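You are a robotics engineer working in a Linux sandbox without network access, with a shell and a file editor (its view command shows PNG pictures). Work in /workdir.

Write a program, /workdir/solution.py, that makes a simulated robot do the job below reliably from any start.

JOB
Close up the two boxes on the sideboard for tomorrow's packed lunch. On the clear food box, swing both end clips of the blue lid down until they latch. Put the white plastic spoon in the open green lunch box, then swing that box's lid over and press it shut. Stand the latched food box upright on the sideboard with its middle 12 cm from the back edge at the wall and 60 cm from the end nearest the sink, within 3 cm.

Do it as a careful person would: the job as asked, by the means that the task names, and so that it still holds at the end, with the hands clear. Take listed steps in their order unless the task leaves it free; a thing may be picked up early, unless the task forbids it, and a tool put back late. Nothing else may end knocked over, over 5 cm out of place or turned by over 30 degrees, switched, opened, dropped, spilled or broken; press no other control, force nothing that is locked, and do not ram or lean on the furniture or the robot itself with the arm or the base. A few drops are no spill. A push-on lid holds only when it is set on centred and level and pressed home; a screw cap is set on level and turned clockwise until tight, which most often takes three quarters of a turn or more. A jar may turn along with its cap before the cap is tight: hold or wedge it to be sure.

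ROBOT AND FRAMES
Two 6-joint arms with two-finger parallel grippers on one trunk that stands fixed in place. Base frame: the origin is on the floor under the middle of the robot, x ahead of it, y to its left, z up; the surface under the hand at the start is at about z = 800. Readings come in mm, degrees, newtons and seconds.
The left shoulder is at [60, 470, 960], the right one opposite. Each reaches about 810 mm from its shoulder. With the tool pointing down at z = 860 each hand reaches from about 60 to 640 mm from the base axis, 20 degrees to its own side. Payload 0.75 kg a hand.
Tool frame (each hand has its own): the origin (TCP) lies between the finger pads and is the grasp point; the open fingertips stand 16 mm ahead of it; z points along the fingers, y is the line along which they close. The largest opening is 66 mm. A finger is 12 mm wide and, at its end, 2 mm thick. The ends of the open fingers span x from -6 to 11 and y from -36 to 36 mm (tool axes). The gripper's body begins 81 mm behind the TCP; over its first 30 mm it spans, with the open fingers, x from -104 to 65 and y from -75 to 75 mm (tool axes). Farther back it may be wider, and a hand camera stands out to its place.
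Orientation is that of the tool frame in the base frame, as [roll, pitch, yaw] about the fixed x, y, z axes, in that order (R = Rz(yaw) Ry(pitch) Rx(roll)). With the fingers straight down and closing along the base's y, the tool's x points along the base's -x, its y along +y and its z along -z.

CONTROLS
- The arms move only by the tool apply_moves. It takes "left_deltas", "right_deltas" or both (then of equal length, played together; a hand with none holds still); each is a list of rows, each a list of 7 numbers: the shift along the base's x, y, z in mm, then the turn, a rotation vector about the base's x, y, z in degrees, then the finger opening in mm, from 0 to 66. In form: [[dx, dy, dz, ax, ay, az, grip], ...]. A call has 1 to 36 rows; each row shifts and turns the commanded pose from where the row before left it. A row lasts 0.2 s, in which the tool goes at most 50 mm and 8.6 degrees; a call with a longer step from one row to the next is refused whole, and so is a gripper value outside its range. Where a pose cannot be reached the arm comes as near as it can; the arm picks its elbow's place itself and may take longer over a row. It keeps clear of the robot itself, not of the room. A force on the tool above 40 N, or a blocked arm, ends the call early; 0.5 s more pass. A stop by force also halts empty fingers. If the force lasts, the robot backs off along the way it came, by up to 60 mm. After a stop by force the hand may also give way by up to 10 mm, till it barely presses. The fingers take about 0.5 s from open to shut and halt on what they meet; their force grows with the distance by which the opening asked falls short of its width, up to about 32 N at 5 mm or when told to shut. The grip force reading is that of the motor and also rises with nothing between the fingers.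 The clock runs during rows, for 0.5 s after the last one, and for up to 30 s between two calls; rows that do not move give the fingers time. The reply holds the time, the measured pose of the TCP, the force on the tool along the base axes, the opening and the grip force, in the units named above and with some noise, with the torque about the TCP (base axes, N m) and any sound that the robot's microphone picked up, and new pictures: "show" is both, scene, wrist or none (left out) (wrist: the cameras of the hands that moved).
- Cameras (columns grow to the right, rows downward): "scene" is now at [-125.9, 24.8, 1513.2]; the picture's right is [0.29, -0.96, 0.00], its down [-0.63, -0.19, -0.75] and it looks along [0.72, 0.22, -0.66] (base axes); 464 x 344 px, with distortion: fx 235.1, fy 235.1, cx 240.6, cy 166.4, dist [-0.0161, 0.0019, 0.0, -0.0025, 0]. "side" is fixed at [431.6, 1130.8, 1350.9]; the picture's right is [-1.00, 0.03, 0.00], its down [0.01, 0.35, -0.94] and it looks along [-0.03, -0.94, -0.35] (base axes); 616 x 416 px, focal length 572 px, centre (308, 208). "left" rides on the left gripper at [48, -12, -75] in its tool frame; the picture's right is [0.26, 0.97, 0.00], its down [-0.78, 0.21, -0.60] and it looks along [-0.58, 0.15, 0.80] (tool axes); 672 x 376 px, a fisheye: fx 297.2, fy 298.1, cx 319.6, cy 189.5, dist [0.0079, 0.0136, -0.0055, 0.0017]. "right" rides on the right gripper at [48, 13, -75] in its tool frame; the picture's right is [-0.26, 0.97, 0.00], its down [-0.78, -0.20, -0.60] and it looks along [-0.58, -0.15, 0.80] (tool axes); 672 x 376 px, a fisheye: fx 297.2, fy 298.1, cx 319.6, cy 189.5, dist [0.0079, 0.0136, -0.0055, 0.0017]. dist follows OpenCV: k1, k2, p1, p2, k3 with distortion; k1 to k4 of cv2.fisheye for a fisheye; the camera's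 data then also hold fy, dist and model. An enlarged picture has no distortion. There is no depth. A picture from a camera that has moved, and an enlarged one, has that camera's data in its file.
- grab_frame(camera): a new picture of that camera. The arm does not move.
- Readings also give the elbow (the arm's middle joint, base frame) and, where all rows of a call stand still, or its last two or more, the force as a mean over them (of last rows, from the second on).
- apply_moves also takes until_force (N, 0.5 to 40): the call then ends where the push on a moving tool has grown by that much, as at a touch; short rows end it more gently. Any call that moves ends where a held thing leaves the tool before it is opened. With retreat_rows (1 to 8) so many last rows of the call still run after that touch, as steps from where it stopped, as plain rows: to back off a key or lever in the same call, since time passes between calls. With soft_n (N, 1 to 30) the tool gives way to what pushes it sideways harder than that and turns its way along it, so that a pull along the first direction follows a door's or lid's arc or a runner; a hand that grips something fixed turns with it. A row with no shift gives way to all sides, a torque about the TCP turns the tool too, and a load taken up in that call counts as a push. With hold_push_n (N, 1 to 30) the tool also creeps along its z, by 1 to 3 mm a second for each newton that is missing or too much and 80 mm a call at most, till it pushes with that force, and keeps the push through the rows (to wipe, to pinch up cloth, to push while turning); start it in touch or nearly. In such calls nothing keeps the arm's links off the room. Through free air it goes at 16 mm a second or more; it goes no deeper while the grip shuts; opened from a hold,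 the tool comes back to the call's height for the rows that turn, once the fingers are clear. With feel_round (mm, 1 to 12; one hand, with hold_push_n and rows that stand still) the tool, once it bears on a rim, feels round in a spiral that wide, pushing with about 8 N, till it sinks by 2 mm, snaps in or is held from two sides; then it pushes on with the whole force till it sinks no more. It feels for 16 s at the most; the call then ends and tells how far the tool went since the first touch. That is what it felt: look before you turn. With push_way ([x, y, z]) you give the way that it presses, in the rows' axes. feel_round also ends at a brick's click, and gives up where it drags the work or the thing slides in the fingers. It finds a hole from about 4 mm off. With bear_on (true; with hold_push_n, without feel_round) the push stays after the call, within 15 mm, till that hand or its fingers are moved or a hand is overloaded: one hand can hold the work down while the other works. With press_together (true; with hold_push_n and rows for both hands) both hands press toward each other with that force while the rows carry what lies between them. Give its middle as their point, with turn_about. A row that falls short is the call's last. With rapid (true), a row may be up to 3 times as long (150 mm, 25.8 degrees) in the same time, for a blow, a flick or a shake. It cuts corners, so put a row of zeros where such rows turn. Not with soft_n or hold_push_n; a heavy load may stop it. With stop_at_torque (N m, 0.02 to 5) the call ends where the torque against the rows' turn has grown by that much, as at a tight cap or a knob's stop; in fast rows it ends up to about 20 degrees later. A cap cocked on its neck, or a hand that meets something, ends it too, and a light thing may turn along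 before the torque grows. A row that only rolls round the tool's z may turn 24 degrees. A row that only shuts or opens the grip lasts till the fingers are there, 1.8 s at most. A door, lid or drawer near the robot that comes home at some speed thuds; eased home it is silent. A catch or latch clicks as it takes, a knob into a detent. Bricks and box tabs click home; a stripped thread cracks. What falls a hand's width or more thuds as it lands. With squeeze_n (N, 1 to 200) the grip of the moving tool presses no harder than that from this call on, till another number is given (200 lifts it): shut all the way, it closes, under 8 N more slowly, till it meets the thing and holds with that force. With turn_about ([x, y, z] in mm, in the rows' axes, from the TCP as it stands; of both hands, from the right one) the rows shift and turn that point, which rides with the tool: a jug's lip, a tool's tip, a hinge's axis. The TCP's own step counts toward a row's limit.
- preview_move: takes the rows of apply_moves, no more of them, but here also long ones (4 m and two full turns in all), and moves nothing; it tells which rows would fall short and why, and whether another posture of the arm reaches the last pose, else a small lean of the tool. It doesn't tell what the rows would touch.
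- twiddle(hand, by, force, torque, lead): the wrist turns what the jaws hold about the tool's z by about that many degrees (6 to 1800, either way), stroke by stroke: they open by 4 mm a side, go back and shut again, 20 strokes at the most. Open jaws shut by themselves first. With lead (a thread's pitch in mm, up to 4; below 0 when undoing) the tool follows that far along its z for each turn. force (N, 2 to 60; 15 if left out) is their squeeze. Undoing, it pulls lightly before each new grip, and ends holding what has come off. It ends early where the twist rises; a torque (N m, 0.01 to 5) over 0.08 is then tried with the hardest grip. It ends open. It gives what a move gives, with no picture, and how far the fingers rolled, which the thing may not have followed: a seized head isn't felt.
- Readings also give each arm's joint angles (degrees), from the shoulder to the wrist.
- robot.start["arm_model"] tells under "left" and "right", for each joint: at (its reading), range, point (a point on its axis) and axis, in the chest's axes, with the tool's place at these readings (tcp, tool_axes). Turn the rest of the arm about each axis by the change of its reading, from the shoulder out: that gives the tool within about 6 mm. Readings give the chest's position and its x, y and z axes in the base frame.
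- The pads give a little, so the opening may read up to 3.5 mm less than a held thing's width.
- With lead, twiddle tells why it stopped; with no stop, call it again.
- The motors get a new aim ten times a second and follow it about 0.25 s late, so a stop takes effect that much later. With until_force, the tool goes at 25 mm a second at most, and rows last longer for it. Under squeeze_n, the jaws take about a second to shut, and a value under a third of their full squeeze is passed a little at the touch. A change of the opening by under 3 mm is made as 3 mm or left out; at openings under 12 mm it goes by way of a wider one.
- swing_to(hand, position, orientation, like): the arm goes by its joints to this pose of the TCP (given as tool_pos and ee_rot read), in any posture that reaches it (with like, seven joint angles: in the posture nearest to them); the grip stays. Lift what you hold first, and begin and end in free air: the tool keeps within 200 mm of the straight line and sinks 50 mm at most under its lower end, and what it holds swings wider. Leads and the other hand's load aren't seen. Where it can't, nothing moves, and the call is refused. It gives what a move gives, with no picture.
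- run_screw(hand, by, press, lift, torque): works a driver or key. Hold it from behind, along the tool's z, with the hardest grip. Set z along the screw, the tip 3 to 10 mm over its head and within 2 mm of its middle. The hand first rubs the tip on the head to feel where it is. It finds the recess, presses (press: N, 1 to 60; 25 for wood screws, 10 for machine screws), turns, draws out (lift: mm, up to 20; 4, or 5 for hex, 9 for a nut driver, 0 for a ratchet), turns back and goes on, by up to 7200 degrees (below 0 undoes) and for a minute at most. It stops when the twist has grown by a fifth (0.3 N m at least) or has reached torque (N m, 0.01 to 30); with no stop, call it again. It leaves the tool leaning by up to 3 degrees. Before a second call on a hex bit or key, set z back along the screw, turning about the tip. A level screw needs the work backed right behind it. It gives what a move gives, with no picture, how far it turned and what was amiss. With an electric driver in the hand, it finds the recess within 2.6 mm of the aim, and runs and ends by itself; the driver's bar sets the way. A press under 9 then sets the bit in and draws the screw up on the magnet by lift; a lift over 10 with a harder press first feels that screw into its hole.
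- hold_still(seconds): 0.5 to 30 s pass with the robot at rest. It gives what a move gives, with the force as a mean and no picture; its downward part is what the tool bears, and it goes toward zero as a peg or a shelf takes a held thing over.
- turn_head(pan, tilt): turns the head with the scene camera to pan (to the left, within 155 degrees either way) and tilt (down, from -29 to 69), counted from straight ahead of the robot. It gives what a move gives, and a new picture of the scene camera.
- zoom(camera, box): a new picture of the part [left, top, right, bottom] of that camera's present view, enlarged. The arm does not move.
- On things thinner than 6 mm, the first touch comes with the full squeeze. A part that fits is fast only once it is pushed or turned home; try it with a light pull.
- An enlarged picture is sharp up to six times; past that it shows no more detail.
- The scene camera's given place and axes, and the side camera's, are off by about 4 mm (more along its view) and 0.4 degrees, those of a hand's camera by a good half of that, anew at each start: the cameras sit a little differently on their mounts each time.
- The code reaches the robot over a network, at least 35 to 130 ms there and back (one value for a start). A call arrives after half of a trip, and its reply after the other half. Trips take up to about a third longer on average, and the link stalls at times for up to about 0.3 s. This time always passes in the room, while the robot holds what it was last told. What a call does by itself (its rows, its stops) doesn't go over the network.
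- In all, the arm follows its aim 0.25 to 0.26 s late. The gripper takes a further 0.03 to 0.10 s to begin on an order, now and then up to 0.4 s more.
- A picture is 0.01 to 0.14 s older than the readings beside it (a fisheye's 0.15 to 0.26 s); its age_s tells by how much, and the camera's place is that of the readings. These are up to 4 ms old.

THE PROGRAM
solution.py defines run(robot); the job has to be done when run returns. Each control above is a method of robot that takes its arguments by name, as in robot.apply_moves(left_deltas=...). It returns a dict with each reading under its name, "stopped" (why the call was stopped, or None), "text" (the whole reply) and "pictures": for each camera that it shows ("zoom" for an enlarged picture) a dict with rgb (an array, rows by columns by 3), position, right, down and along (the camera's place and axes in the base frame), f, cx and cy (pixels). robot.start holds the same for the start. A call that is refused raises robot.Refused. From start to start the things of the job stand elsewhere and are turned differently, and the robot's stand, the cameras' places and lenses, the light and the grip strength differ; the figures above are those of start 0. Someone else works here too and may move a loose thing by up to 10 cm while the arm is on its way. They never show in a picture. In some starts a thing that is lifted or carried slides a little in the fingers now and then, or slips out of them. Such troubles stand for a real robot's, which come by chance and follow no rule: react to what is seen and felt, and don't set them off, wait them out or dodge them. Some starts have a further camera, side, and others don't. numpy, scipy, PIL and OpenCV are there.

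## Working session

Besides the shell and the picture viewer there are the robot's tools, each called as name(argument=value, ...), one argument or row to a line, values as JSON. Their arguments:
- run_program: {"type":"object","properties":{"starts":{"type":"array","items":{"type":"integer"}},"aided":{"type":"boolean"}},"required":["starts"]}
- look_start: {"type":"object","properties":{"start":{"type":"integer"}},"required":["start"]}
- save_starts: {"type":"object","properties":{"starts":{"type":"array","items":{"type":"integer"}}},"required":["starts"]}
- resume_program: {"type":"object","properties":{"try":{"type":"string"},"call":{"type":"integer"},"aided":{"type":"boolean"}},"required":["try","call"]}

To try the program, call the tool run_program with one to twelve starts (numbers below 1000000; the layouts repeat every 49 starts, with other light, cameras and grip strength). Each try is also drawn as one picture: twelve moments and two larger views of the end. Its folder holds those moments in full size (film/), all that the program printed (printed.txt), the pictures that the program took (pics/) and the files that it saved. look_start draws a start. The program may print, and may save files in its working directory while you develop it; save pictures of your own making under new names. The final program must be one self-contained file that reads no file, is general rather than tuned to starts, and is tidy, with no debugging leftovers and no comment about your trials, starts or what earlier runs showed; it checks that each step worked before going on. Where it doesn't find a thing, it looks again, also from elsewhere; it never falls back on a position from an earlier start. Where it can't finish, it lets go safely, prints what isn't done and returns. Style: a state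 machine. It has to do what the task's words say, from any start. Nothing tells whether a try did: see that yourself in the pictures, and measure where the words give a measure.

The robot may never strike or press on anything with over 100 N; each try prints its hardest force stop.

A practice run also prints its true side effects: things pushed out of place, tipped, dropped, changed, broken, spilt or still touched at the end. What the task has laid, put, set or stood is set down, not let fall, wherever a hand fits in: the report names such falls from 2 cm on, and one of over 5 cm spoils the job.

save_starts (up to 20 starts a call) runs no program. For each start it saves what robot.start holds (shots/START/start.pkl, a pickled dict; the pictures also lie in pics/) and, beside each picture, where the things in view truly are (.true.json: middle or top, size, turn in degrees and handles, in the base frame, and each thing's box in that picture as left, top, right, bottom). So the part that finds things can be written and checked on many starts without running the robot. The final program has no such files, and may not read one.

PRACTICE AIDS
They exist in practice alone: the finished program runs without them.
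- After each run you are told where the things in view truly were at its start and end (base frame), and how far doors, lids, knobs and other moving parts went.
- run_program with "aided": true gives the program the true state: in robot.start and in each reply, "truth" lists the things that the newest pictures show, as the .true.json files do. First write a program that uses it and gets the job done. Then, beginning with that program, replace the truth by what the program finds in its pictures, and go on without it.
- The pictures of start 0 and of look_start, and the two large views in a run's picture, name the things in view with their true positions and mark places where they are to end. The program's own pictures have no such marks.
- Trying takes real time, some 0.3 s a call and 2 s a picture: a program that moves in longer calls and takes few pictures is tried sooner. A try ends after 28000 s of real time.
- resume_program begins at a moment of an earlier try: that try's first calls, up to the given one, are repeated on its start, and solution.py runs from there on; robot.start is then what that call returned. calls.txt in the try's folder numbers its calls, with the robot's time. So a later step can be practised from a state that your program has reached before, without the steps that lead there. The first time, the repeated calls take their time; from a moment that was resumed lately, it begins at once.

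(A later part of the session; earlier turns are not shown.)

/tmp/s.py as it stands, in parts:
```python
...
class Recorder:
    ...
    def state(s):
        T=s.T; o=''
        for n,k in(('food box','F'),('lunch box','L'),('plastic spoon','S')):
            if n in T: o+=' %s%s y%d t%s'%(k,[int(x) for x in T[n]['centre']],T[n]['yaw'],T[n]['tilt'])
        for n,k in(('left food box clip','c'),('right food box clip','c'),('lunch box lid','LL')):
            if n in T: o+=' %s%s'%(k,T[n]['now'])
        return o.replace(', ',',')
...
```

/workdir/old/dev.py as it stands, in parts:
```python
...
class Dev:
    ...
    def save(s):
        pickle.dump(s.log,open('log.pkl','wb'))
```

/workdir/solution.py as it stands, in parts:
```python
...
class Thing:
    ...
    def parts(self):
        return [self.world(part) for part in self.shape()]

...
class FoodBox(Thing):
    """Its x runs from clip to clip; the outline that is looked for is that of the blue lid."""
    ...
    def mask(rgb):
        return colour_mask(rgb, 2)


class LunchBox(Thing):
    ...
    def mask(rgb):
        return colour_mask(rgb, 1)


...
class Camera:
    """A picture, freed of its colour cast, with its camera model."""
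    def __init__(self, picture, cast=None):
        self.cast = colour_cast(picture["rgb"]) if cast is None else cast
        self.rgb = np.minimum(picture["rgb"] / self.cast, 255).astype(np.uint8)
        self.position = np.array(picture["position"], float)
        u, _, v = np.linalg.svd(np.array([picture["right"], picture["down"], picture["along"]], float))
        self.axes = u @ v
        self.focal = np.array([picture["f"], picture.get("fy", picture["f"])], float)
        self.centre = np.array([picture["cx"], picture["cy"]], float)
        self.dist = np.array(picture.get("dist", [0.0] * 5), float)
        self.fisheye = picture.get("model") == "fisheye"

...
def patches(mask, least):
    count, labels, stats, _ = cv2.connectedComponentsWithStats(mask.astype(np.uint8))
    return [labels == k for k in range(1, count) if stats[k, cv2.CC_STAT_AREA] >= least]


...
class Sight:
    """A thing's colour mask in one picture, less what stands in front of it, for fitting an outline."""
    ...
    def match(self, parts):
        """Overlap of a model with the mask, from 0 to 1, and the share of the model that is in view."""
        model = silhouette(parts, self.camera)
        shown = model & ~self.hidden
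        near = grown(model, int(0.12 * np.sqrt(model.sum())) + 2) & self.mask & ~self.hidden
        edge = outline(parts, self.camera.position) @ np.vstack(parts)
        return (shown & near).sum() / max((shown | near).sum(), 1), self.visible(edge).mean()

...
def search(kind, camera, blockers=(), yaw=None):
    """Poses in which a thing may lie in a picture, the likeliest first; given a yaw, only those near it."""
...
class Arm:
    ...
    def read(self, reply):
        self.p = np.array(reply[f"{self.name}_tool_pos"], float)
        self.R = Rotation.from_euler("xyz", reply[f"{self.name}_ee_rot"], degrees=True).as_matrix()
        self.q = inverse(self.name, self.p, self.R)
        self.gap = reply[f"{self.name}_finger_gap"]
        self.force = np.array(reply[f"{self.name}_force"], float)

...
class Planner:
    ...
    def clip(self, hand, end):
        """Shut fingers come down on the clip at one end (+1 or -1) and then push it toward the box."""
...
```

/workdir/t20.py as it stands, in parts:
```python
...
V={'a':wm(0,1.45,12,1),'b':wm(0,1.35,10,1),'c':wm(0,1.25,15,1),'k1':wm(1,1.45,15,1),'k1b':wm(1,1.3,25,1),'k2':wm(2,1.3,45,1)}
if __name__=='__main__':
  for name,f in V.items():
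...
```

run_program(
  starts=[97,121,132,301,312,323,334,345,356,367,378,389],
  aided=false,
)

```text
start 97: the program ran to its end; ended at 197 s after 103 calls; force stops 0; side effects: none; picture: runs/033_start97/film.png
truly, at the start (base frame, mm): left food box clip middle [450.0, -267.0, 863.0], turned to 100.0 degrees (shut 0.0, open 100.0); right food box clip middle [450.0, -73.0, 863.0], turned to 100.0 degrees (shut 0.0, open 100.0); plastic spoon middle [313.0, 85.0, 806.0], turned 72.0 degrees; lunch box middle [528.0, 43.0, 821.0], turned 1.0 degrees; lunch box lid middle [526.0, 155.0, 910.0], turned to 105.0 degrees (shut 0.0, open 105.0); food box middle [450.0, -170.0, 830.0], turned 90.0 degrees; sideboard top top [488.0, -250.0, 800.0], turned -90.0 degrees; lid middle [450.0, -170.0, 859.0], turned 90.0 degrees; left wall cupboard door middle [377.0, -51.0, 1548.0], turned to 0.0 degrees (shut 0.0, open 108.0)
truly, at the end (base frame, mm): left food box clip middle [565.0, -225.0, 852.0], turned to 0.0 degrees (shut 0.0, open 100.0); right food box clip middle [593.0, -57.0, 852.0], turned to 0.0 degrees (shut 0.0, open 100.0); plastic spoon middle [540.0, 55.0, 810.0], turned -12.0 degrees; lunch box middle [537.0, 58.0, 822.0], turned -1.0 degrees; lunch box lid middle [537.0, 55.0, 867.0], turned to -0.0 degrees (shut 0.0, open 105.0); food box middle [579.0, -141.0, 830.0], turned 81.0 degrees; sideboard top top [488.0, -250.0, 800.0], turned -90.0 degrees; lid middle [598.0, -550.0, 907.0], turned -95.0 degrees; kettle switch middle [301.0, 853.0, 948.0], turned to 0.0 degrees (shut 0.0, open 14.0); fragrant rice box middle [598.0, -410.0, 885.0], turned -90.0 degrees; tea tin middle [598.0, -550.0, 856.0],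 turned -95.0 degrees; kettle middle [398.0, 877.0, 1024.0], turned -90.0 degrees; cereal bowl middle [600.0, 370.0, 834.0], turned 90.0 degrees; napkin middle [449.0, -771.0, 801.0], its own corners [[297.0, -631.0, 801.0], [309.0, -912.0, 802.0], [592.0, -906.0, 801.0], [581.0, -624.0, 801.0]], 100% lying open; kettle lid middle [399.0, 905.0, 1125.0], turned to -0.0 degrees (shut 0.0, open 82.0)
truly, parts that move: left food box clip turns from 0 (shut) to 100 (open) degrees: 100 at the start, -0 to 100 on the way, 0 at the end; right food box clip turns from 0 (shut) to 100 (open) degrees: 100 at the start, 0 to 100 on the way, 0 at the end; lunch box lid turns from 0 (shut) to 105 (open) degrees: 105 at the start, -0 to 105 on the way, -0 at the end; left wall cupboard door turns from 0 (shut) to 108 (open) degrees: 0 at the start, 0 to 0 on the way, 0 at the end; kettle switch turns from 0 (shut) to 14 (open) degrees: 0 at the start, 0 to 0 on the way, 0 at the end; kettle lid turns from 0 (shut) to 82 (open) degrees: -0 at the start, -0 to -0 on the way, -0 at the end; top sideboard drawer slides from 0 (shut) to 308 (open) mm: 0 at the start, 0 to 0 on the way, 0 at the end; dial turns from 0 (shut) to 355 (open) degrees: 0 at the start, 0 to 0 on the way, 0 at the end
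The job is done.

start 121: the program ran to its end; ended at 221 s after 101 calls; force stops 0; side effects: none; picture: runs/033_start121/film.png
truly, at the start (base frame, mm): left food box clip middle [450.0, -267.0, 863.0], turned to 100.0 degrees (shut 0.0, open 100.0); right food box clip middle [450.0, -73.0, 863.0], turned to 100.0 degrees (shut 0.0, open 100.0); plastic spoon middle [354.0, 50.0, 806.0], turned 80.0 degrees; lunch box middle [528.0, 181.0, 821.0], turned 172.0 degrees; lunch box lid middle [513.0, 70.0, 910.0], turned to 105.0 degrees (shut 0.0, open 105.0); food box middle [450.0, -170.0, 830.0], turned 90.0 degrees; lid middle [450.0, -170.0, 859.0], turned 90.0 degrees; left wall cupboard door middle [377.0, -51.0, 1548.0], turned to -0.0 degrees (shut 0.0, open 108.0)
truly, at the end (base frame, mm): left food box clip middle [563.0, -227.0, 852.0], turned to 0.0 degrees (shut 0.0, open 100.0); right food box clip middle [597.0, -60.0, 852.0], turned to 0.0 degrees (shut 0.0, open 100.0); plastic spoon middle [530.0, 179.0, 810.0], turned 12.0 degrees; lunch box middle [528.0, 180.0, 822.0], turned 172.0 degrees; lunch box lid middle [528.0, 182.0, 867.0], turned to -0.0 degrees (shut 0.0, open 105.0); food box middle [580.0, -143.0, 830.0], turned 78.0 degrees; sideboard top top [488.0, -250.0, 800.0], turned -90.0 degrees; lid middle [598.0, -550.0, 907.0], turned -95.0 degrees; kettle switch middle [301.0, 853.0, 948.0], turned to 0.0 degrees (shut 0.0, open 14.0); fragrant rice box middle [598.0, -410.0, 885.0], turned -90.0 degrees; tea tin middle [598.0, -550.0, 856.0], turned -95.0 degrees; kettle middle [398.0, 877.0, 1024.0], turned -90.0 degrees; cereal bowl middle [600.0, 370.0, 834.0], turned 90.0 degrees;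 napkin middle [449.0, -771.0, 801.0], its own corners [[297.0, -631.0, 801.0], [309.0, -912.0, 802.0], [592.0, -906.0, 801.0], [581.0, -624.0, 801.0]], 100% lying open; kettle lid middle [399.0, 905.0, 1125.0], turned to -0.0 degrees (shut 0.0, open 82.0)
truly, parts that move: left food box clip turns from 0 (shut) to 100 (open) degrees: 100 at the start, -0 to 100 on the way, 0 at the end; right food box clip turns from 0 (shut) to 100 (open) degrees: 100 at the start, -0 to 100 on the way, 0 at the end; lunch box lid turns from 0 (shut) to 105 (open) degrees: 105 at the start, -0 to 105 on the way, -0 at the end; left wall cupboard door turns from 0 (shut) to 108 (open) degrees: -0 at the start, -0 to -0 on the way, -0 at the end; kettle switch turns from 0 (shut) to 14 (open) degrees: 0 at the start, 0 to 0 on the way, 0 at the end; top sideboard drawer slides from 0 (shut) to 308 (open) mm: 0 at the start, 0 to 0 on the way, 0 at the end; dial turns from 0 (shut) to 355 (open) degrees: 0 at the start, 0 to 0 on the way, 0 at the end; kettle lid turns from 0 (shut) to 82 (open) degrees: -0 at the start, -0 to -0 on the way, -0 at the end
The job is done.

start 132: the program ran to its end; ended at 243 s after 128 calls; force stops 0; side effects: none; picture: runs/033_start132/film.png
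truly, at the start (base frame, mm): left food box clip middle [450.0, -267.0, 863.0], turned to 100.0 degrees (shut 0.0, open 100.0); right food box clip middle [450.0, -72.0, 863.0], turned to 100.0 degrees (shut 0.0, open 100.0); plastic spoon middle [326.0, 261.0, 806.0], turned -50.0 degrees; lunch box middle [546.0, 72.0, 821.0], turned -73.0 degrees; lunch box lid middle [653.0, 104.0, 910.0], turned to 105.0 degrees (shut 0.0, open 105.0); food box middle [450.0, -170.0, 830.0], turned 90.0 degrees; sideboard top top [488.0, -250.0, 800.0], turned -90.0 degrees; napkin middle [450.0, -771.0, 801.0], its own corners [[297.0, -631.0, 801.0], [309.0, -912.0, 802.0], [593.0, -905.0, 801.0], [581.0, -624.0, 801.0]], 100% lying open; lid middle [450.0, -170.0, 859.0], turned 90.0 degrees; lid middle [598.0, -550.0, 907.0], turned -95.0 degrees; dial middle [640.0, -670.0, 848.0], turned to 0.0 degrees (shut 0.0, open 355.0); tea tin middle [598.0, -550.0, 856.0], turned -95.0 degrees; kitchen timer middle [640.0, -670.0, 817.0], turned 90.0 degrees
truly, at the end (base frame, mm): left food box clip middle [547.0, -222.0, 852.0], turned to 0.0 degrees (shut 0.0, open 100.0); right food box clip middle [610.0, -64.0, 852.0], turned to 0.0 degrees (shut 0.0, open 100.0); plastic spoon middle [540.0, 79.0, 810.0], turned 97.0 degrees; lunch box middle [540.0, 74.0, 822.0], turned -73.0 degrees; lunch box lid middle [538.0, 73.0, 867.0], turned to -0.0 degrees (shut 0.0, open 105.0); food box middle [579.0, -143.0, 830.0], turned 68.0 degrees; sideboard top top [488.0, -250.0, 800.0], turned -90.0 degrees; lid middle [598.0, -550.0, 907.0], turned -95.0 degrees; fragrant rice box middle [598.0, -410.0, 885.0], turned -90.0 degrees; tea tin middle [598.0, -550.0, 856.0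], turned -95.0 degrees; kettle switch middle [301.0, 853.0, 948.0], turned to 0.0 degrees (shut 0.0, open 14.0); cereal bowl middle [600.0, 370.0, 834.0], turned 90.0 degrees; napkin middle [450.0, -771.0, 801.0], its own corners [[297.0, -631.0, 801.0], [309.0, -912.0, 802.0], [593.0, -905.0, 801.0], [581.0, -624.0, 801.0]], 100% lying open; kettle middle [398.0, 877.0, 1024.0], turned -90.0 degrees
truly, parts that move: left food box clip turns from 0 (shut) to 100 (open) degrees: 100 at the start, -0 to 100 on the way, 0 at the end; right food box clip turns from 0 (shut) to 100 (open) degrees: 100 at the start, -0 to 100 on the way, 0 at the end; lunch box lid turns from 0 (shut) to 105 (open) degrees: 105 at the start, -0 to 105 on the way, -0 at the end; dial turns from 0 (shut) to 355 (open) degrees: 0 at the start, 0 to 0 on the way, 0 at the end; kettle switch turns from 0 (shut) to 14 (open) degrees: 0 at the start, 0 to 0 on the way, 0 at the end; top sideboard drawer slides from 0 (shut) to 308 (open) mm: 0 at the start, 0 to 0 on the way, 0 at the end; kettle lid turns from 0 (shut) to 82 (open) degrees: -0 at the start, -0 to -0 on the way, -0 at the end; left sideboard door turns from 0 (shut) to 108 (open) degrees: 0 at the start, 0 to 0 on the way, 0 at the end
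The job is done.

start 301: the program ran to its end; ended at 90 s after 96 calls; force stops 0; side effects: none; picture: runs/033_start301/film.png
truly, at the start (base frame, mm): left food box clip middle [450.0, -167.0, 863.0], turned to 100.0 degrees (shut 0.0, open 100.0); right food box clip middle [450.0, 28.0, 863.0], turned to 100.0 degrees (shut 0.0, open 100.0); plastic spoon middle [368.0, 388.0, 806.0], turned -2.0 degrees; lunch box middle [559.0, 163.0, 821.0], turned -179.0 degrees; lunch box lid middle [562.0, 51.0, 910.0], turned to 105.0 degrees (shut 0.0, open 105.0); food box middle [450.0, -70.0, 830.0], turned 90.0 degrees; sideboard top top [488.0, -150.0, 800.0], turned -90.0 degrees; napkin middle [450.0, -671.0, 801.0], its own corners [[297.0, -531.0, 801.0], [309.0, -812.0, 802.0], [593.0, -805.0, 801.0], [581.0, -524.0, 801.0]], 100% lying open; lid middle [450.0, -70.0, 859.0], turned 90.0 degrees; lid middle [598.0, -450.0, 907.0], turned -95.0 degrees; dial middle [640.0, -570.0, 848.0], turned to 0.0 degrees (shut 0.0, open 355.0); kitchen timer middle [640.0, -570.0, 817.0], turned 90.0 degrees; tea tin middle [598.0, -450.0, 856.0], turned -95.0 degrees
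truly, at the end (base frame, mm): left food box clip middle [441.0, -157.0, 852.0], turned to 0.0 degrees (shut 0.0, open 100.0); right food box clip middle [433.0, 13.0, 852.0], turned to 0.0 degrees (shut 0.0, open 100.0); plastic spoon middle [368.0, 388.0, 806.0], turned -2.0 degrees; lunch box middle [559.0, 163.0, 821.0], turned -179.0 degrees; lunch box lid middle [562.0, 51.0, 910.0], turned to 105.0 degrees (shut 0.0, open 105.0); food box middle [437.0, -72.0, 830.0], turned 93.0 degrees; sideboard top top [488.0, -150.0, 800.0], turned -90.0 degrees; lid middle [598.0, -450.0, 907.0], turned -95.0 degrees; napkin middle [450.0, -671.0, 801.0], its own corners [[297.0, -531.0, 801.0], [309.0, -812.0, 802.0], [593.0, -805.0, 801.0], [581.0, -524.0, 801.0]], 100% lying open; tea tin middle [598.0, -450.0, 856.0], turned -95.0 degrees; cereal bowl middle [600.0, 470.0, 834.0], turned 90.0 degrees; fragrant rice box middle [598.0, -310.0, 885.0], turned -90.0 degrees; dial middle [640.0, -570.0, 848.0], turned to 0.0 degrees (shut 0.0, open 355.0); kitchen timer middle [640.0, -570.0, 817.0], turned 90.0 degrees
truly, parts that move: left food box clip turns from 0 (shut) to 100 (open) degrees: 100 at the start, -0 to 100 on the way, 0 at the end; right food box clip turns from 0 (shut) to 100 (open) degrees: 100 at the start, -0 to 100 on the way, 0 at the end; lunch box lid turns from 0 (shut) to 105 (open) degrees: 105 at the start, 105 to 105 on the way, 105 at the end; dial turns from 0 (shut) to 355 (open) degrees: 0 at the start, 0 to 0 on the way, 0 at the end; top sideboard drawer slides from 0 (shut) to 308 (open) mm: 0 at the start, 0 to 0 on the way, 0 at the end
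Looking again: the food box is not to be seen.
Looking again: the food box is not to be seen.
Looking again: the food box is not to be seen.
Looking again: the food box is not to be seen.
Looking again: the food box is not to be seen.
Looking again: the food box is not to be seen.
Looking again: the food box is not to be seen.
Looking again: the food box is not to be seen.
Not done: latching the food box; putting the spoon in the lunch box; shutting the lunch box; standing the food box in its place.

start 312: the program ran to its end; ended at 221 s after 108 calls; force stops 0; side effects: none; picture: runs/033_start312/film.png
truly, at the start (base frame, mm): left food box clip middle [500.0, -167.0, 863.0], turned to 100.0 degrees (shut 0.0, open 100.0); right food box clip middle [500.0, 28.0, 863.0], turned to 100.0 degrees (shut 0.0, open 100.0); plastic spoon middle [465.0, 309.0, 806.0], turned -111.0 degrees; lunch box middle [534.0, 127.0, 821.0], turned 5.0 degrees; lunch box lid middle [525.0, 239.0, 910.0], turned to 105.0 degrees (shut 0.0, open 105.0); food box middle [500.0, -70.0, 830.0], turned 90.0 degrees; sideboard top top [538.0, -150.0, 800.0], turned -90.0 degrees; napkin middle [500.0, -671.0, 801.0], its own corners [[347.0, -531.0, 801.0], [359.0, -812.0, 802.0], [643.0, -805.0, 801.0], [631.0, -524.0, 801.0]], 100% lying open; lid middle [500.0, -70.0, 859.0], turned 90.0 degrees; lid middle [648.0, -450.0, 907.0], turned -95.0 degrees; dial middle [690.0, -570.0, 848.0], turned to 0.0 degrees (shut 0.0, open 355.0)
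truly, at the end (base frame, mm): left food box clip middle [635.0, -125.0, 852.0], turned to 0.0 degrees (shut 0.0, open 100.0); right food box clip middle [626.0, 45.0, 852.0], turned to 0.0 degrees (shut 0.0, open 100.0); plastic spoon middle [537.0, 136.0, 810.0], turned 14.0 degrees; lunch box middle [536.0, 125.0, 821.0], turned 4.0 degrees; lunch box lid middle [536.0, 123.0, 867.0], turned to -0.0 degrees (shut 0.0, open 105.0); food box middle [630.0, -40.0, 830.0], turned 93.0 degrees; sideboard top top [538.0, -150.0, 800.0], turned -90.0 degrees; napkin middle [500.0, -671.0, 801.0], its own corners [[347.0, -531.0, 801.0], [359.0, -812.0, 802.0], [643.0, -805.0, 801.0], [631.0, -524.0, 801.0]], 100% lying open; lid middle [648.0, -450.0, 907.0], turned -95.0 degrees
truly, parts that move: left food box clip turns from 0 (shut) to 100 (open) degrees: 100 at the start, -0 to 100 on the way, 0 at the end; right food box clip turns from 0 (shut) to 100 (open) degrees: 100 at the start, -0 to 100 on the way, 0 at the end; lunch box lid turns from 0 (shut) to 105 (open) degrees: 105 at the start, -0 to 105 on the way, -0 at the end; dial turns from 0 (shut) to 355 (open) degrees: 0 at the start, 0 to 0 on the way, 0 at the end; top sideboard drawer slides from 0 (shut) to 308 (open) mm: 0 at the start, 0 to 0 on the way, 0 at the end; left sideboard door turns from 0 (shut) to 108 (open) degrees: 0 at the start, 0 to 0 on the way, 0 at the end
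The job is done.

start 323: the program ran to its end; ended at 289 s after 137 calls; force stops 0; side effects: none; picture: runs/033_start323/film.png
truly, at the start (base frame, mm): left food box clip middle [500.0, -267.0, 863.0], turned to 100.0 degrees (shut 0.0, open 100.0); right food box clip middle [500.0, -72.0, 863.0], turned to 100.0 degrees (shut 0.0, open 100.0); plastic spoon middle [428.0, 16.0, 806.0], turned -121.0 degrees; lunch box middle [607.0, 131.0, 821.0], turned 88.0 degrees; lunch box lid middle [495.0, 135.0, 910.0], turned to 105.0 degrees (shut 0.0, open 105.0); food box middle [500.0, -170.0, 830.0], turned 90.0 degrees; sideboard top top [538.0, -250.0, 800.0], turned -90.0 degrees; napkin middle [500.0, -771.0, 801.0], its own corners [[347.0, -631.0, 801.0], [359.0, -912.0, 802.0], [643.0, -905.0, 801.0], [631.0, -624.0, 801.0]], 100% lying open; lid middle [500.0, -170.0, 859.0], turned 90.0 degrees; lid middle [648.0, -550.0, 907.0], turned -95.0 degrees
truly, at the end (base frame, mm): left food box clip middle [607.0, -224.0, 852.0], turned to 0.0 degrees (shut 0.0, open 100.0); right food box clip middle [654.0, -61.0, 852.0], turned to 0.0 degrees (shut 0.0, open 100.0); plastic spoon middle [607.0, 138.0, 810.0], turned -113.0 degrees; lunch box middle [597.0, 140.0, 822.0], turned 87.0 degrees; lunch box lid middle [600.0, 140.0, 867.0], turned to -0.0 degrees (shut 0.0, open 105.0); food box middle [631.0, -142.0, 830.0], turned 74.0 degrees; sideboard top top [538.0, -250.0, 800.0], turned -90.0 degrees; kettle switch middle [351.0, 853.0, 948.0], turned to 0.0 degrees (shut 0.0, open 14.0); lid middle [648.0, -550.0, 907.0], turned -95.0 degrees; fragrant rice box middle [648.0, -410.0, 885.0], turned -90.0 degrees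; tea tin middle [648.0, -550.0, 856.0], turned -95.0 degrees
truly, parts that move: left food box clip turns from 0 (shut) to 100 (open) degrees: 100 at the start, -0 to 100 on the way, 0 at the end; right food box clip turns from 0 (shut) to 100 (open) degrees: 100 at the start, 0 to 100 on the way, 0 at the end; lunch box lid turns from 0 (shut) to 105 (open) degrees: 105 at the start, -0 to 105 on the way, -0 at the end; kettle switch turns from 0 (shut) to 14 (open) degrees: 0 at the start, 0 to 0 on the way, 0 at the end; top sideboard drawer slides from 0 (shut) to 308 (open) mm: 0 at the start, 0 to 0 on the way, 0 at the end; dial turns from 0 (shut) to 355 (open) degrees: 0 at the start, 0 to 0 on the way, 0 at the end; left sideboard door turns from 0 (shut) to 108 (open) degrees: 0 at the start, 0 to 0 on the way, 0 at the end
The job is done.

start 334: the program ran to its end; ended at 194 s after 90 calls; force stops 0; side effects: none; picture: runs/033_start334/film.png
truly, at the start (base frame, mm): left food box clip middle [500.0, -217.0, 863.0], turned to 100.0 degrees (shut 0.0, open 100.0); right food box clip middle [500.0, -23.0, 863.0], turned to 100.0 degrees (shut 0.0, open 100.0); plastic spoon middle [396.0, 317.0, 806.0], turned 102.0 degrees; lunch box middle [628.0, 199.0, 821.0], turned 138.0 degrees; lunch box lid middle [554.0, 115.0, 910.0], turned to 105.0 degrees (shut 0.0, open 105.0); food box middle [500.0, -120.0, 830.0], turned 90.0 degrees; sideboard top top [538.0, -200.0, 800.0], turned -90.0 degrees; napkin middle [499.0, -721.0, 801.0], its own corners [[347.0, -581.0, 801.0], [359.0, -862.0, 802.0], [642.0, -856.0, 801.0], [631.0, -574.0, 801.0]], 100% lying open; lid middle [500.0, -120.0, 859.0], turned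 90.0 degrees; lid middle [648.0, -500.0, 907.0], turned -95.0 degrees; dial middle [690.0, -620.0, 848.0], turned to 0.0 degrees (shut 0.0, open 355.0)
truly, at the end (base frame, mm): left food box clip middle [633.0, -183.0, 852.0], turned to 0.0 degrees (shut 0.0, open 100.0); right food box clip middle [628.0, -13.0, 852.0], turned to 0.0 degrees (shut 0.0, open 100.0); plastic spoon middle [637.0, 201.0, 810.0], turned -53.0 degrees; lunch box middle [631.0, 198.0, 821.0], turned 138.0 degrees; lunch box lid middle [633.0, 200.0, 867.0], turned to -0.0 degrees (shut 0.0, open 105.0); food box middle [630.0, -98.0, 830.0], turned 92.0 degrees; sideboard top top [538.0, -200.0, 800.0], turned -90.0 degrees; lid middle [648.0, -500.0, 907.0], turned -95.0 degrees; napkin middle [499.0, -721.0, 801.0], its own corners [[347.0, -581.0, 801.0], [359.0, -862.0, 802.0], [642.0, -856.0, 801.0], [631.0, -574.0, 801.0]], 100% lying open; tea tin middle [648.0, -500.0, 856.0], turned -95.0 degrees; fragrant rice box middle [648.0, -360.0, 885.0], turned -90.0 degrees; kettle switch middle [351.0, 903.0, 948.0], turned to 0.0 degrees (shut 0.0, open 14.0)
truly, parts that move: left food box clip turns from 0 (shut) to 100 (open) degrees: 100 at the start, -0 to 100 on the way, 0 at the end; right food box clip turns from 0 (shut) to 100 (open) degrees: 100 at the start, 0 to 100 on the way, 0 at the end; lunch box lid turns from 0 (shut) to 105 (open) degrees: 105 at the start, -0 to 105 on the way, -0 at the end; dial turns from 0 (shut) to 355 (open) degrees: 0 at the start, 0 to 0 on the way, 0 at the end; kettle switch turns from 0 (shut) to 14 (open) degrees: 0 at the start, 0 to 0 on the way, 0 at the end; top sideboard drawer slides from 0 (shut) to 308 (open) mm: 0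 at the start, 0 to 0 on the way, 0 at the end; left sideboard door turns from 0 (shut) to 108 (open) degrees: 0 at the start, 0 to 0 on the way, 0 at the end
The job is done.

start 345: the program ran to its end; ended at 233 s after 123 calls; force stops 0; side effects: none; picture: runs/033_start345/film.png
truly, at the start (base frame, mm): left food box clip middle [450.0, -267.0, 863.0], turned to 100.0 degrees (shut 0.0, open 100.0); right food box clip middle [450.0, -73.0, 863.0], turned to 100.0 degrees (shut 0.0, open 100.0); plastic spoon middle [321.0, 206.0, 806.0], turned -67.0 degrees; lunch box middle [522.0, 100.0, 821.0], turned -89.0 degrees; lunch box lid middle [634.0, 102.0, 910.0], turned to 105.0 degrees (shut 0.0, open 105.0); food box middle [450.0, -170.0, 830.0], turned 90.0 degrees; sideboard top top [488.0, -250.0, 800.0], turned -90.0 degrees; napkin middle [449.0, -771.0, 801.0], its own corners [[297.0, -631.0, 801.0], [309.0, -912.0, 802.0], [592.0, -906.0, 801.0], [581.0, -624.0, 801.0]], 100% lying open; lid middle [450.0, -170.0, 859.0], turned 90.0 degrees; lid middle [598.0, -550.0, 907.0], turned -95.0 degrees; dial middle [640.0, -670.0, 848.0], turned to 0.0 degrees (shut 0.0, open 355.0); tea tin middle [598.0, -550.0, 856.0], turned -95.0 degrees; kitchen timer middle [640.0, -670.0, 817.0], turned 90.0 degrees
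truly, at the end (base frame, mm): left food box clip middle [567.0, -229.0, 852.0], turned to 0.0 degrees (shut 0.0, open 100.0); right food box clip middle [594.0, -61.0, 852.0], turned to 0.0 degrees (shut 0.0, open 100.0); plastic spoon middle [521.0, 105.0, 810.0], turned 62.0 degrees; lunch box middle [520.0, 95.0, 822.0], turned -90.0 degrees; lunch box lid middle [518.0, 95.0, 867.0], turned to -0.0 degrees (shut 0.0, open 105.0); food box middle [581.0, -145.0, 830.0], turned 81.0 degrees; sideboard top top [488.0, -250.0, 800.0], turned -90.0 degrees; lid middle [598.0, -550.0, 907.0], turned -95.0 degrees; fragrant rice box middle [598.0, -410.0, 885.0], turned -90.0 degrees; tea tin middle [598.0, -550.0, 856.0], turned -95.0 degrees; kettle switch middle [301.0, 853.0, 948.0], turned to 0.0 degrees (shut 0.0, open 14.0); cereal bowl middle [600.0, 370.0, 834.0], turned 90.0 degrees; napkin middle [449.0, -771.0, 801.0], its own corners [[297.0, -631.0, 801.0], [309.0, -912.0, 802.0], [592.0, -906.0, 801.0], [581.0, -624.0, 801.0]], 100% lying open; kettle middle [398.0, 877.0, 1024.0], turned -90.0 degrees
truly, parts that move: left food box clip turns from 0 (shut) to 100 (open) degrees: 100 at the start, -0 to 100 on the way, 0 at the end; right food box clip turns from 0 (shut) to 100 (open) degrees: 100 at the start, -0 to 100 on the way, 0 at the end; lunch box lid turns from 0 (shut) to 105 (open) degrees: 105 at the start, -0 to 105 on the way, -0 at the end; dial turns from 0 (shut) to 355 (open) degrees: 0 at the start, 0 to 0 on the way, 0 at the end; kettle switch turns from 0 (shut) to 14 (open) degrees: 0 at the start, 0 to 0 on the way, 0 at the end; top sideboard drawer slides from 0 (shut) to 308 (open) mm: 0 at the start, 0 to 0 on the way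, 0 at the end; left sideboard door turns from 0 (shut) to 108 (open) degrees: 0 at the start, 0 to 0 on the way, 0 at the end
The job is done.

start 356: the program ran to its end; ended at 275 s after 122 calls; force stops 4, the hardest at 40 N; side effects: none; picture: runs/033_start356/film.png
truly, at the start (base frame, mm): left food box clip middle [550.0, -267.0, 863.0], turned to 100.0 degrees (shut 0.0, open 100.0); right food box clip middle [550.0, -73.0, 863.0], turned to 100.0 degrees (shut 0.0, open 100.0); plastic spoon middle [455.0, 92.0, 806.0], turned 118.0 degrees; lunch box middle [654.0, 73.0, 821.0], turned 152.0 degrees; lunch box lid middle [601.0, -25.0, 910.0], turned to 105.0 degrees (shut 0.0, open 105.0); food box middle [550.0, -170.0, 830.0], turned 90.0 degrees; sideboard top top [588.0, -250.0, 800.0], turned -90.0 degrees; lid middle [550.0, -170.0, 859.0], turned 90.0 degrees
truly, at the end (base frame, mm): left food box clip middle [670.0, -233.0, 852.0], turned to 0.0 degrees (shut 0.0, open 100.0); right food box clip middle [667.0, -63.0, 852.0], turned to 0.0 degrees (shut 0.0, open 100.0); plastic spoon middle [637.0, 87.0, 810.0], turned 9.0 degrees; lunch box middle [638.0, 79.0, 821.0], turned 157.0 degrees; lunch box lid middle [639.0, 81.0, 867.0], turned to -0.0 degrees (shut 0.0, open 105.0); food box middle [668.0, -148.0, 830.0], turned 91.0 degrees; sideboard top top [588.0, -250.0, 800.0], turned -90.0 degrees; kettle switch middle [401.0, 853.0, 948.0], turned to 0.0 degrees (shut 0.0, open 14.0)
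truly, parts that move: left food box clip turns from 0 (shut) to 100 (open) degrees: 100 at the start, -0 to 100 on the way, 0 at the end; right food box clip turns from 0 (shut) to 100 (open) degrees: 100 at the start, -0 to 100 on the way, 0 at the end; lunch box lid turns from 0 (shut) to 105 (open) degrees: 105 at the start, -0 to 105 on the way, -0 at the end; kettle switch turns from 0 (shut) to 14 (open) degrees: 0 at the start, 0 to 0 on the way, 0 at the end; top sideboard drawer slides from 0 (shut) to 308 (open) mm: 0 at the start, 0 to 0 on the way, 0 at the end; left sideboard door turns from 0 (shut) to 108 (open) degrees: 0 at the start, 0 to 0 on the way, 0 at the end
Looking again: a hand was stopped on its way.
Looking again: an arm was stopped on its way.
Looking again: an arm was stopped on its way.
Looking again: an arm was stopped on its way.
The job is done.

start 367: the program ran to its end; ended at 166 s after 86 calls; force stops 0; side effects: none; picture: runs/033_start367/film.png
truly, at the start (base frame, mm): left food box clip middle [450.0, -267.0, 863.0], turned to 100.0 degrees (shut 0.0, open 100.0); right food box clip middle [450.0, -73.0, 863.0], turned to 100.0 degrees (shut 0.0, open 100.0); plastic spoon middle [364.0, 281.0, 806.0], turned -78.0 degrees; lunch box middle [557.0, 78.0, 821.0], turned -13.0 degrees; lunch box lid middle [581.0, 187.0, 910.0], turned to 105.0 degrees (shut 0.0, open 105.0); food box middle [450.0, -170.0, 830.0], turned 90.0 degrees; sideboard top top [488.0, -250.0, 800.0], turned -90.0 degrees; napkin middle [449.0, -771.0, 801.0], its own corners [[297.0, -631.0, 801.0], [309.0, -912.0, 802.0], [592.0, -906.0, 801.0], [581.0, -624.0, 801.0]], 100% lying open; lid middle [450.0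, -170.0, 859.0], turned 90.0 degrees; lid middle [598.0, -550.0, 907.0], turned -95.0 degrees; dial middle [640.0, -670.0, 848.0], turned to 0.0 degrees (shut 0.0, open 355.0); tea tin middle [598.0, -550.0, 856.0], turned -95.0 degrees; kitchen timer middle [640.0, -670.0, 817.0], turned 90.0 degrees
truly, at the end (base frame, mm): left food box clip middle [570.0, -233.0, 852.0], turned to 0.0 degrees (shut 0.0, open 100.0); right food box clip middle [587.0, -63.0, 852.0], turned to 0.0 degrees (shut 0.0, open 100.0); plastic spoon middle [552.0, 72.0, 810.0], turned 154.0 degrees; lunch box middle [556.0, 80.0, 821.0], turned -13.0 degrees; lunch box lid middle [555.0, 78.0, 867.0], turned to -0.0 degrees (shut 0.0, open 105.0); food box middle [579.0, -148.0, 830.0], turned 84.0 degrees; sideboard top top [488.0, -250.0, 800.0], turned -90.0 degrees; lid middle [598.0, -550.0, 907.0], turned -95.0 degrees; kettle switch middle [301.0, 853.0, 948.0], turned to 0.0 degrees (shut 0.0, open 14.0); fragrant rice box middle [598.0, -410.0, 885.0], turned -90.0 degrees; tea tin middle [598.0, -550.0, 856.0], turned -95.0 degrees; kettle middle [398.0, 877.0, 1024.0], turned -90.0 degrees; cereal bowl middle [600.0, 370.0, 834.0], turned 90.0 degrees; napkin middle [449.0, -771.0, 801.0], its own corners [[297.0, -631.0, 801.0], [309.0, -912.0, 802.0], [592.0, -906.0, 801.0], [581.0, -624.0, 801.0]], 100% lying open; kettle lid middle [399.0, 905.0, 1125.0], turned to -0.0 degrees (shut 0.0, open 82.0)
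truly, parts that move: left food box clip turns from 0 (shut) to 100 (open) degrees: 100 at the start, -0 to 100 on the way, 0 at the end; right food box clip turns from 0 (shut) to 100 (open) degrees: 100 at the start, -0 to 100 on the way, 0 at the end; lunch box lid turns from 0 (shut) to 105 (open) degrees: 105 at the start, -0 to 105 on the way, -0 at the end; dial turns from 0 (shut) to 355 (open) degrees: 0 at the start, 0 to 0 on the way, 0 at the end; kettle switch turns from 0 (shut) to 14 (open) degrees: 0 at the start, 0 to 0 on the way, 0 at the end; kettle lid turns from 0 (shut) to 82 (open) degrees: -0 at the start, -0 to -0 on the way, -0 at the end; top sideboard drawer slides from 0 (shut) to 308 (open) mm: 0 at the start, 0 to 0 on the way, 0 at the end; left sideboard door turns from 0 (shut) to 108 (open) degrees: 0 at the start, 0 to 0 on the way, 0 at the end
The job is done.

start 378: the program ran to its end; ended at 230 s after 122 calls; force stops 0; side effects: none; picture: runs/033_start378/film.png
truly, at the start (base frame, mm): left food box clip middle [500.0, -217.0, 863.0], turned to 100.0 degrees (shut 0.0, open 100.0); right food box clip middle [500.0, -22.0, 863.0], turned to 100.0 degrees (shut 0.0, open 100.0); plastic spoon middle [420.0, 318.0, 806.0], turned -65.0 degrees; lunch box middle [575.0, 127.0, 821.0], turned -91.0 degrees; lunch box lid middle [687.0, 126.0, 910.0], turned to 105.0 degrees (shut 0.0, open 105.0); food box middle [500.0, -120.0, 830.0], turned 90.0 degrees; sideboard top top [538.0, -200.0, 800.0], turned -90.0 degrees; napkin middle [500.0, -721.0, 801.0], its own corners [[347.0, -581.0, 801.0], [359.0, -862.0, 802.0], [643.0, -855.0, 801.0], [631.0, -574.0, 801.0]], 100% lying open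; lid middle [500.0, -120.0, 859.0], turned 90.0 degrees; lid middle [648.0, -500.0, 907.0], turned -95.0 degrees; dial middle [690.0, -620.0, 848.0], turned to 0.0 degrees (shut 0.0, open 355.0)
truly, at the end (base frame, mm): left food box clip middle [631.0, -187.0, 852.0], turned to 0.0 degrees (shut 0.0, open 100.0); right food box clip middle [621.0, -17.0, 852.0], turned to 0.0 degrees (shut 0.0, open 100.0); plastic spoon middle [592.0, 119.0, 810.0], turned -79.0 degrees; lunch box middle [571.0, 118.0, 822.0], turned -91.0 degrees; lunch box lid middle [568.0, 118.0, 867.0], turned to -0.0 degrees (shut 0.0, open 105.0); food box middle [626.0, -102.0, 830.0], turned 93.0 degrees; sideboard top top [538.0, -200.0, 800.0], turned -90.0 degrees; lid middle [648.0, -500.0, 907.0], turned -95.0 degrees; napkin middle [500.0, -721.0, 801.0], its own corners [[347.0, -581.0, 801.0], [359.0, -862.0, 802.0], [643.0, -855.0, 801.0], [631.0, -574.0, 801.0]], 100% lying open; tea tin middle [648.0, -500.0, 856.0], turned -95.0 degrees; fragrant rice box middle [648.0, -360.0, 885.0], turned -90.0 degrees; kettle switch middle [351.0, 903.0, 948.0], turned to 0.0 degrees (shut 0.0, open 14.0)
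truly, parts that move: left food box clip turns from 0 (shut) to 100 (open) degrees: 100 at the start, -0 to 100 on the way, 0 at the end; right food box clip turns from 0 (shut) to 100 (open) degrees: 100 at the start, -0 to 100 on the way, 0 at the end; lunch box lid turns from 0 (shut) to 105 (open) degrees: 105 at the start, -0 to 105 on the way, -0 at the end; dial turns from 0 (shut) to 355 (open) degrees: 0 at the start, 0 to 0 on the way, 0 at the end; kettle switch turns from 0 (shut) to 14 (open) degrees: 0 at the start, 0 to 0 on the way, 0 at the end; top sideboard drawer slides from 0 (shut) to 308 (open) mm: 0 at the start, 0 to 0 on the way, 0 at the end; left sideboard door turns from 0 (shut) to 108 (open) degrees: 0 at the start, 0 to 0 on the way, 0 at the end
The job is done.

start 389: the program ran to its end; ended at 244 s after 122 calls; force stops 0; side effects: none; picture: runs/033_start389/film.png
truly, at the start (base frame, mm): left food box clip middle [500.0, -217.0, 863.0], turned to 100.0 degrees (shut 0.0, open 100.0); right food box clip middle [500.0, -23.0, 863.0], turned to 100.0 degrees (shut 0.0, open 100.0); plastic spoon middle [399.0, 82.0, 806.0], turned -171.0 degrees; lunch box middle [622.0, 168.0, 821.0], turned 110.0 degrees; lunch box lid middle [517.0, 130.0, 910.0], turned to 105.0 degrees (shut 0.0, open 105.0); food box middle [500.0, -120.0, 830.0], turned 90.0 degrees; sideboard top top [538.0, -200.0, 800.0], turned -90.0 degrees; lid middle [500.0, -120.0, 859.0], turned 90.0 degrees; fragrant rice box middle [648.0, -360.0, 885.0], turned -90.0 degrees
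truly, at the end (base frame, mm): left food box clip middle [604.0, -175.0, 852.0], turned to 0.0 degrees (shut 0.0, open 100.0); right food box clip middle [653.0, -12.0, 852.0], turned to 0.0 degrees (shut 0.0, open 100.0); plastic spoon middle [616.0, 162.0, 810.0], turned 120.0 degrees; lunch box middle [622.0, 165.0, 822.0], turned 109.0 degrees; lunch box lid middle [624.0, 166.0, 867.0], turned to -0.0 degrees (shut 0.0, open 105.0); food box middle [628.0, -94.0, 830.0], turned 73.0 degrees; sideboard top top [538.0, -200.0, 800.0], turned -90.0 degrees; lid middle [648.0, -500.0, 907.0], turned -95.0 degrees; napkin middle [499.0, -721.0, 801.0], its own corners [[347.0, -581.0, 801.0], [359.0, -862.0, 802.0], [642.0, -856.0, 801.0], [631.0, -574.0, 801.0]], 100% lying open; tea tin middle [648.0, -500.0, 856.0], turned -95.0 degrees; kettle switch middle [351.0, 903.0, 948.0], turned to 0.0 degrees (shut 0.0, open 14.0)
truly, parts that move: left food box clip turns from 0 (shut) to 100 (open) degrees: 100 at the start, -0 to 100 on the way, 0 at the end; right food box clip turns from 0 (shut) to 100 (open) degrees: 100 at the start, 0 to 100 on the way, 0 at the end; lunch box lid turns from 0 (shut) to 105 (open) degrees: 105 at the start, -0 to 105 on the way, -0 at the end; kettle switch turns from 0 (shut) to 14 (open) degrees: 0 at the start, 0 to 0 on the way, 0 at the end; top sideboard drawer slides from 0 (shut) to 308 (open) mm: 0 at the start, 0 to 0 on the way, 0 at the end; left sideboard door turns from 0 (shut) to 108 (open) degrees: 0 at the start, 0 to 0 on the way, 0 at the end
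The job is done.
```

View /workdir/runs/033_start301/film.png

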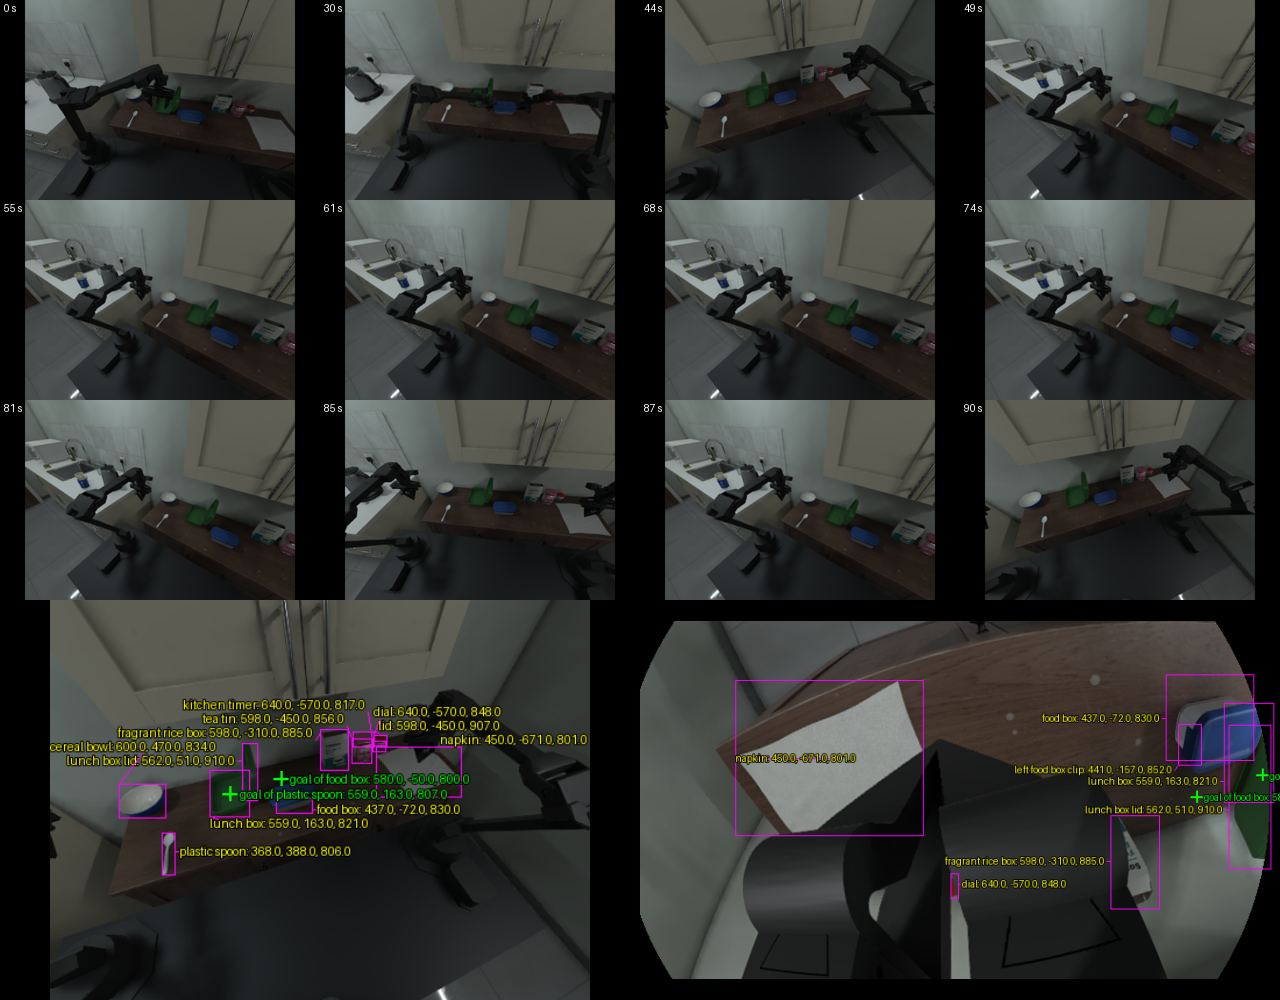

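```bash
cd /workdir && ls runs/033_start301/pics | grep png | head -50; head -40 runs/033_start301/calls.txt | cut -c1-220; echo; cat runs/033_start356/calls.txt | cut -c1-200 | head -60
```

```text
000_left.png
000_right.png
000_scene.png
000_side.png
002_scene.png
003_scene.png
004_zoom.png
005_zoom.png
006_zoom.png
009_left.png
010_right.png
012_left.png
013_right.png
031_scene.png
032_scene.png
033_scene.png
034_scene.png
035_scene.png
036_side.png
037_left.png
038_right.png
039_scene.png
040_scene.png
041_scene.png
042_scene.png
043_scene.png
044_scene.png
045_side.png
046_left.png
047_right.png
048_scene.png
049_scene.png
050_scene.png
051_scene.png
052_scene.png
053_scene.png
054_side.png
055_left.png
056_right.png
057_scene.png
058_scene.png
059_scene.png
060_scene.png
061_scene.png
062_scene.png
063_side.png
064_left.png
065_right.png
066_scene.png
067_scene.png
1 4.0 s apply_moves
2 5.1 s turn_head
3 5.2 s grab_frame
4 5.6 s zoom
5 5.9 s zoom
6 6.2 s zoom
7 12.3 s apply_moves
8 12.4 s grab_frame
9 12.6 s grab_frame
10 14.6 s apply_moves
11 14.7 s grab_frame
12 14.8 s grab_frame
13 16.7 s apply_moves
14 18.1 s apply_moves
15 19.9 s apply_moves
16 21.4 s apply_moves
17 22.8 s apply_moves
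18 24.2 s apply_moves
19 25.6 s apply_moves
20 27.0 s apply_moves
21 28.4 s apply_moves
22 29.9 s apply_moves
23 32.1 s apply_moves
24 34.1 s apply_moves
25 40.5 s apply_moves
26 40.5 s grab_frame
27 42.1 s turn_head
28 42.2 s grab_frame
29 44.2 s turn_head
30 44.2 s grab_frame
31 44.6 s grab_frame
32 44.8 s grab_frame
33 44.9 s grab_frame
34 46.7 s turn_head
35 46.8 s grab_frame
36 48.4 s turn_head
37 48.5 s grab_frame
38 50.5 s turn_head
39 50.6 s grab_frame
40 51.0 s grab_frame

1 4.6 s apply_moves
2 5.8 s turn_head
3 6.0 s grab_frame
4 6.3 s zoom
5 6.7 s zoom
6 7.0 s zoom
7 22.6 s apply_moves
8 22.7 s grab_frame
9 24.8 s apply_moves
10 24.9 s grab_frame
11 26.6 s apply_moves
12 27.9 s apply_moves
13 29.1 s apply_moves
14 31.1 s apply_moves
15 35.3 s apply_moves
16 37.3 s apply_moves
17 42.3 s apply_moves
18 42.4 s grab_frame
19 42.8 s zoom
20 43.1 s zoom
21 51.1 s apply_moves
22 51.2 s grab_frame
23 51.4 s grab_frame
24 53.1 s apply_moves
25 53.2 s grab_frame
26 53.4 s grab_frame
27 55.2 s apply_moves
28 56.8 s apply_moves
29 58.2 s apply_moves
30 60.0 s apply_moves
31 61.4 s apply_moves
32 62.8 s apply_moves
33 64.4 s apply_moves
34 65.8 s apply_moves
35 67.2 s apply_moves
36 68.5 s apply_moves
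37 69.9 s apply_moves
38 71.3 s apply_moves
39 73.3 s apply_moves
40 75.3 s apply_moves
41 80.9 s apply_moves
42 81.0 s grab_frame
43 81.4 s zoom
44 81.7 s zoom
45 83.2 s turn_head
46 83.3 s grab_frame
47 83.7 s zoom
48 89.3 s apply_moves
49 89.4 s grab_frame
50 91.5 s apply_moves
51 91.6 s grab_frame
52 93.2 s apply_moves
53 94.6 s apply_moves
54 96.6 s apply_moves
55 98.0 s apply_moves
56 100.0 s apply_moves
57 108.4 s apply_moves
58 108.5 s grab_frame
59 110.6 s apply_moves
60 110.7 s grab_frame
```

```bash
cd /workdir && cat > t40.py <<'E'
import sys, json, numpy as np, cv2
from PIL import Image
import importlib.util
spec=importlib.util.spec_from_file_location("sol","solution.py"); S=importlib.util.module_from_spec(spec); spec.loader.exec_module(S)
def pic(run,name):
    d=json.load(open(f"runs/{run}/pics/{name}.json")); d=d.get("camera",d) if "position" not in d else d
    d["rgb"]=np.array(Image.open(f"runs/{run}/pics/{name}.png").convert("RGB")); return d
if __name__=="__main__":
    run="033_start301"
    print(open(f"runs/{run}/pics/031_scene.json").read()[:600])
    ims=[]
    for n in ["003_scene","031_scene","033_scene","035_scene","036_side"]:
        try: c=S.Camera(pic(run,n))
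        except Exception as e: print(n,e); continue
        m=S.FoodBox.mask(c.rgb)
        print(n,c.cast,m.sum(),[p.sum() for p in S.patches(m,25)])
        f=S.search(S.FoodBox,c)
        s=S.Sight(c,m)
        for t in f: print("   ",t.state.round(1),s.match(t.parts()))
        im=np.clip(c.rgb*1.6,0,255).astype(np.uint8); im2=im.copy(); im2[m]=(255,0,255)
        ims.append(np.hstack([cv2.resize(im,(600,440)),cv2.resize(im2,(600,440))]))
    Image.fromarray(np.vstack(ims[:3])).save("/tmp/a.png")
E
python3 t40.py
```

```text
{"position": [-125.4, 10.1, 1508.3], "right": [0.122, -0.9925, 0.0], "down": [-0.7003, -0.0861, -0.7086], "along": [0.7033, 0.0865, -0.7056], "f": 188.3, "cx": 240.6, "cy": 166.4, "fy": 188.4, "dist": [-0.0161, 0.0019, 0.0, -0.0025, 0], "model": "radial", "age_s": 0.038}
003_scene [0.93810958 1.         0.98056996] 913 [np.int64(87), np.int64(826)]
    [442.5 -71.1  90.1 100.   99.3] (np.float64(0.9657615112160567), np.float64(1.0))
    [442.5 -71.1  90.1 100.   99. ] (np.float64(0.964622641509434), np.float64(1.0))
    [442.5 -71.1  90.1 100.   99.2] (np.float64(0.964622641509434), np.float64(1.0))
    [443.1 -70.6  89.3   0.    0. ] (np.float64(0.8630460448642266), np.float64(1.0))
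031_scene [0.93780488 1.         0.98080277] 850 [np.int64(86), np.int64(764)]
    [429.8 -73.1  92.2   0.    2.3] (np.float64(0.9591315453384419), np.float64(1.0))
    [429.6 -73.2  91.9   0.    0. ] (np.float64(0.9591315453384419), np.float64(1.0))
    [429.8 -72.7  91.9   0.    0. ] (np.float64(0.9578005115089514), np.float64(1.0))
    [429.5 -71.8  96.2  38.5 100. ] (np.float64(0.8763250883392226), np.float64(1.0))
033_scene [0.93517658 1.         0.97639296] 1419 [np.int64(220), np.int64(68), np.int64(1131)]
    [ 4.33e+02 -7.42e+01  9.32e+01  0.00e+00  2.00e-01] (np.float64(0.9712292938099389), np.float64(1.0))
    [433.1 -73.9  92.6   0.    0. ] (np.float64(0.966870095902354), np.float64(1.0))
    [433.1 -73.9  92.6   0.    0. ] (np.float64(0.966870095902354), np.float64(1.0))
    [432.4 -74.7  95.   27.4 100. ] (np.float64(0.9056603773584906), np.float64(1.0))
035_scene [0.96306494 1.         0.94085604] 977 [np.int64(784), np.int64(193)]
    [427.9 -72.   93.6   5.3   2.3] (np.float64(0.9595959595959596), np.float64(1.0))
    [427.9 -72.   93.5   5.2   2.4] (np.float64(0.9595959595959596), np.float64(1.0))
    [427.8 -71.8  93.7   5.6   0. ] (np.float64(0.9532828282828283), np.float64(1.0))
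    [427.6 -71.4  95.9  38.8 100. ] (np.float64(0.8767441860465116), np.float64(1.0))
036_side [0.92147809 1.         0.97724262] 605 [np.int64(299), np.int64(296)]
```

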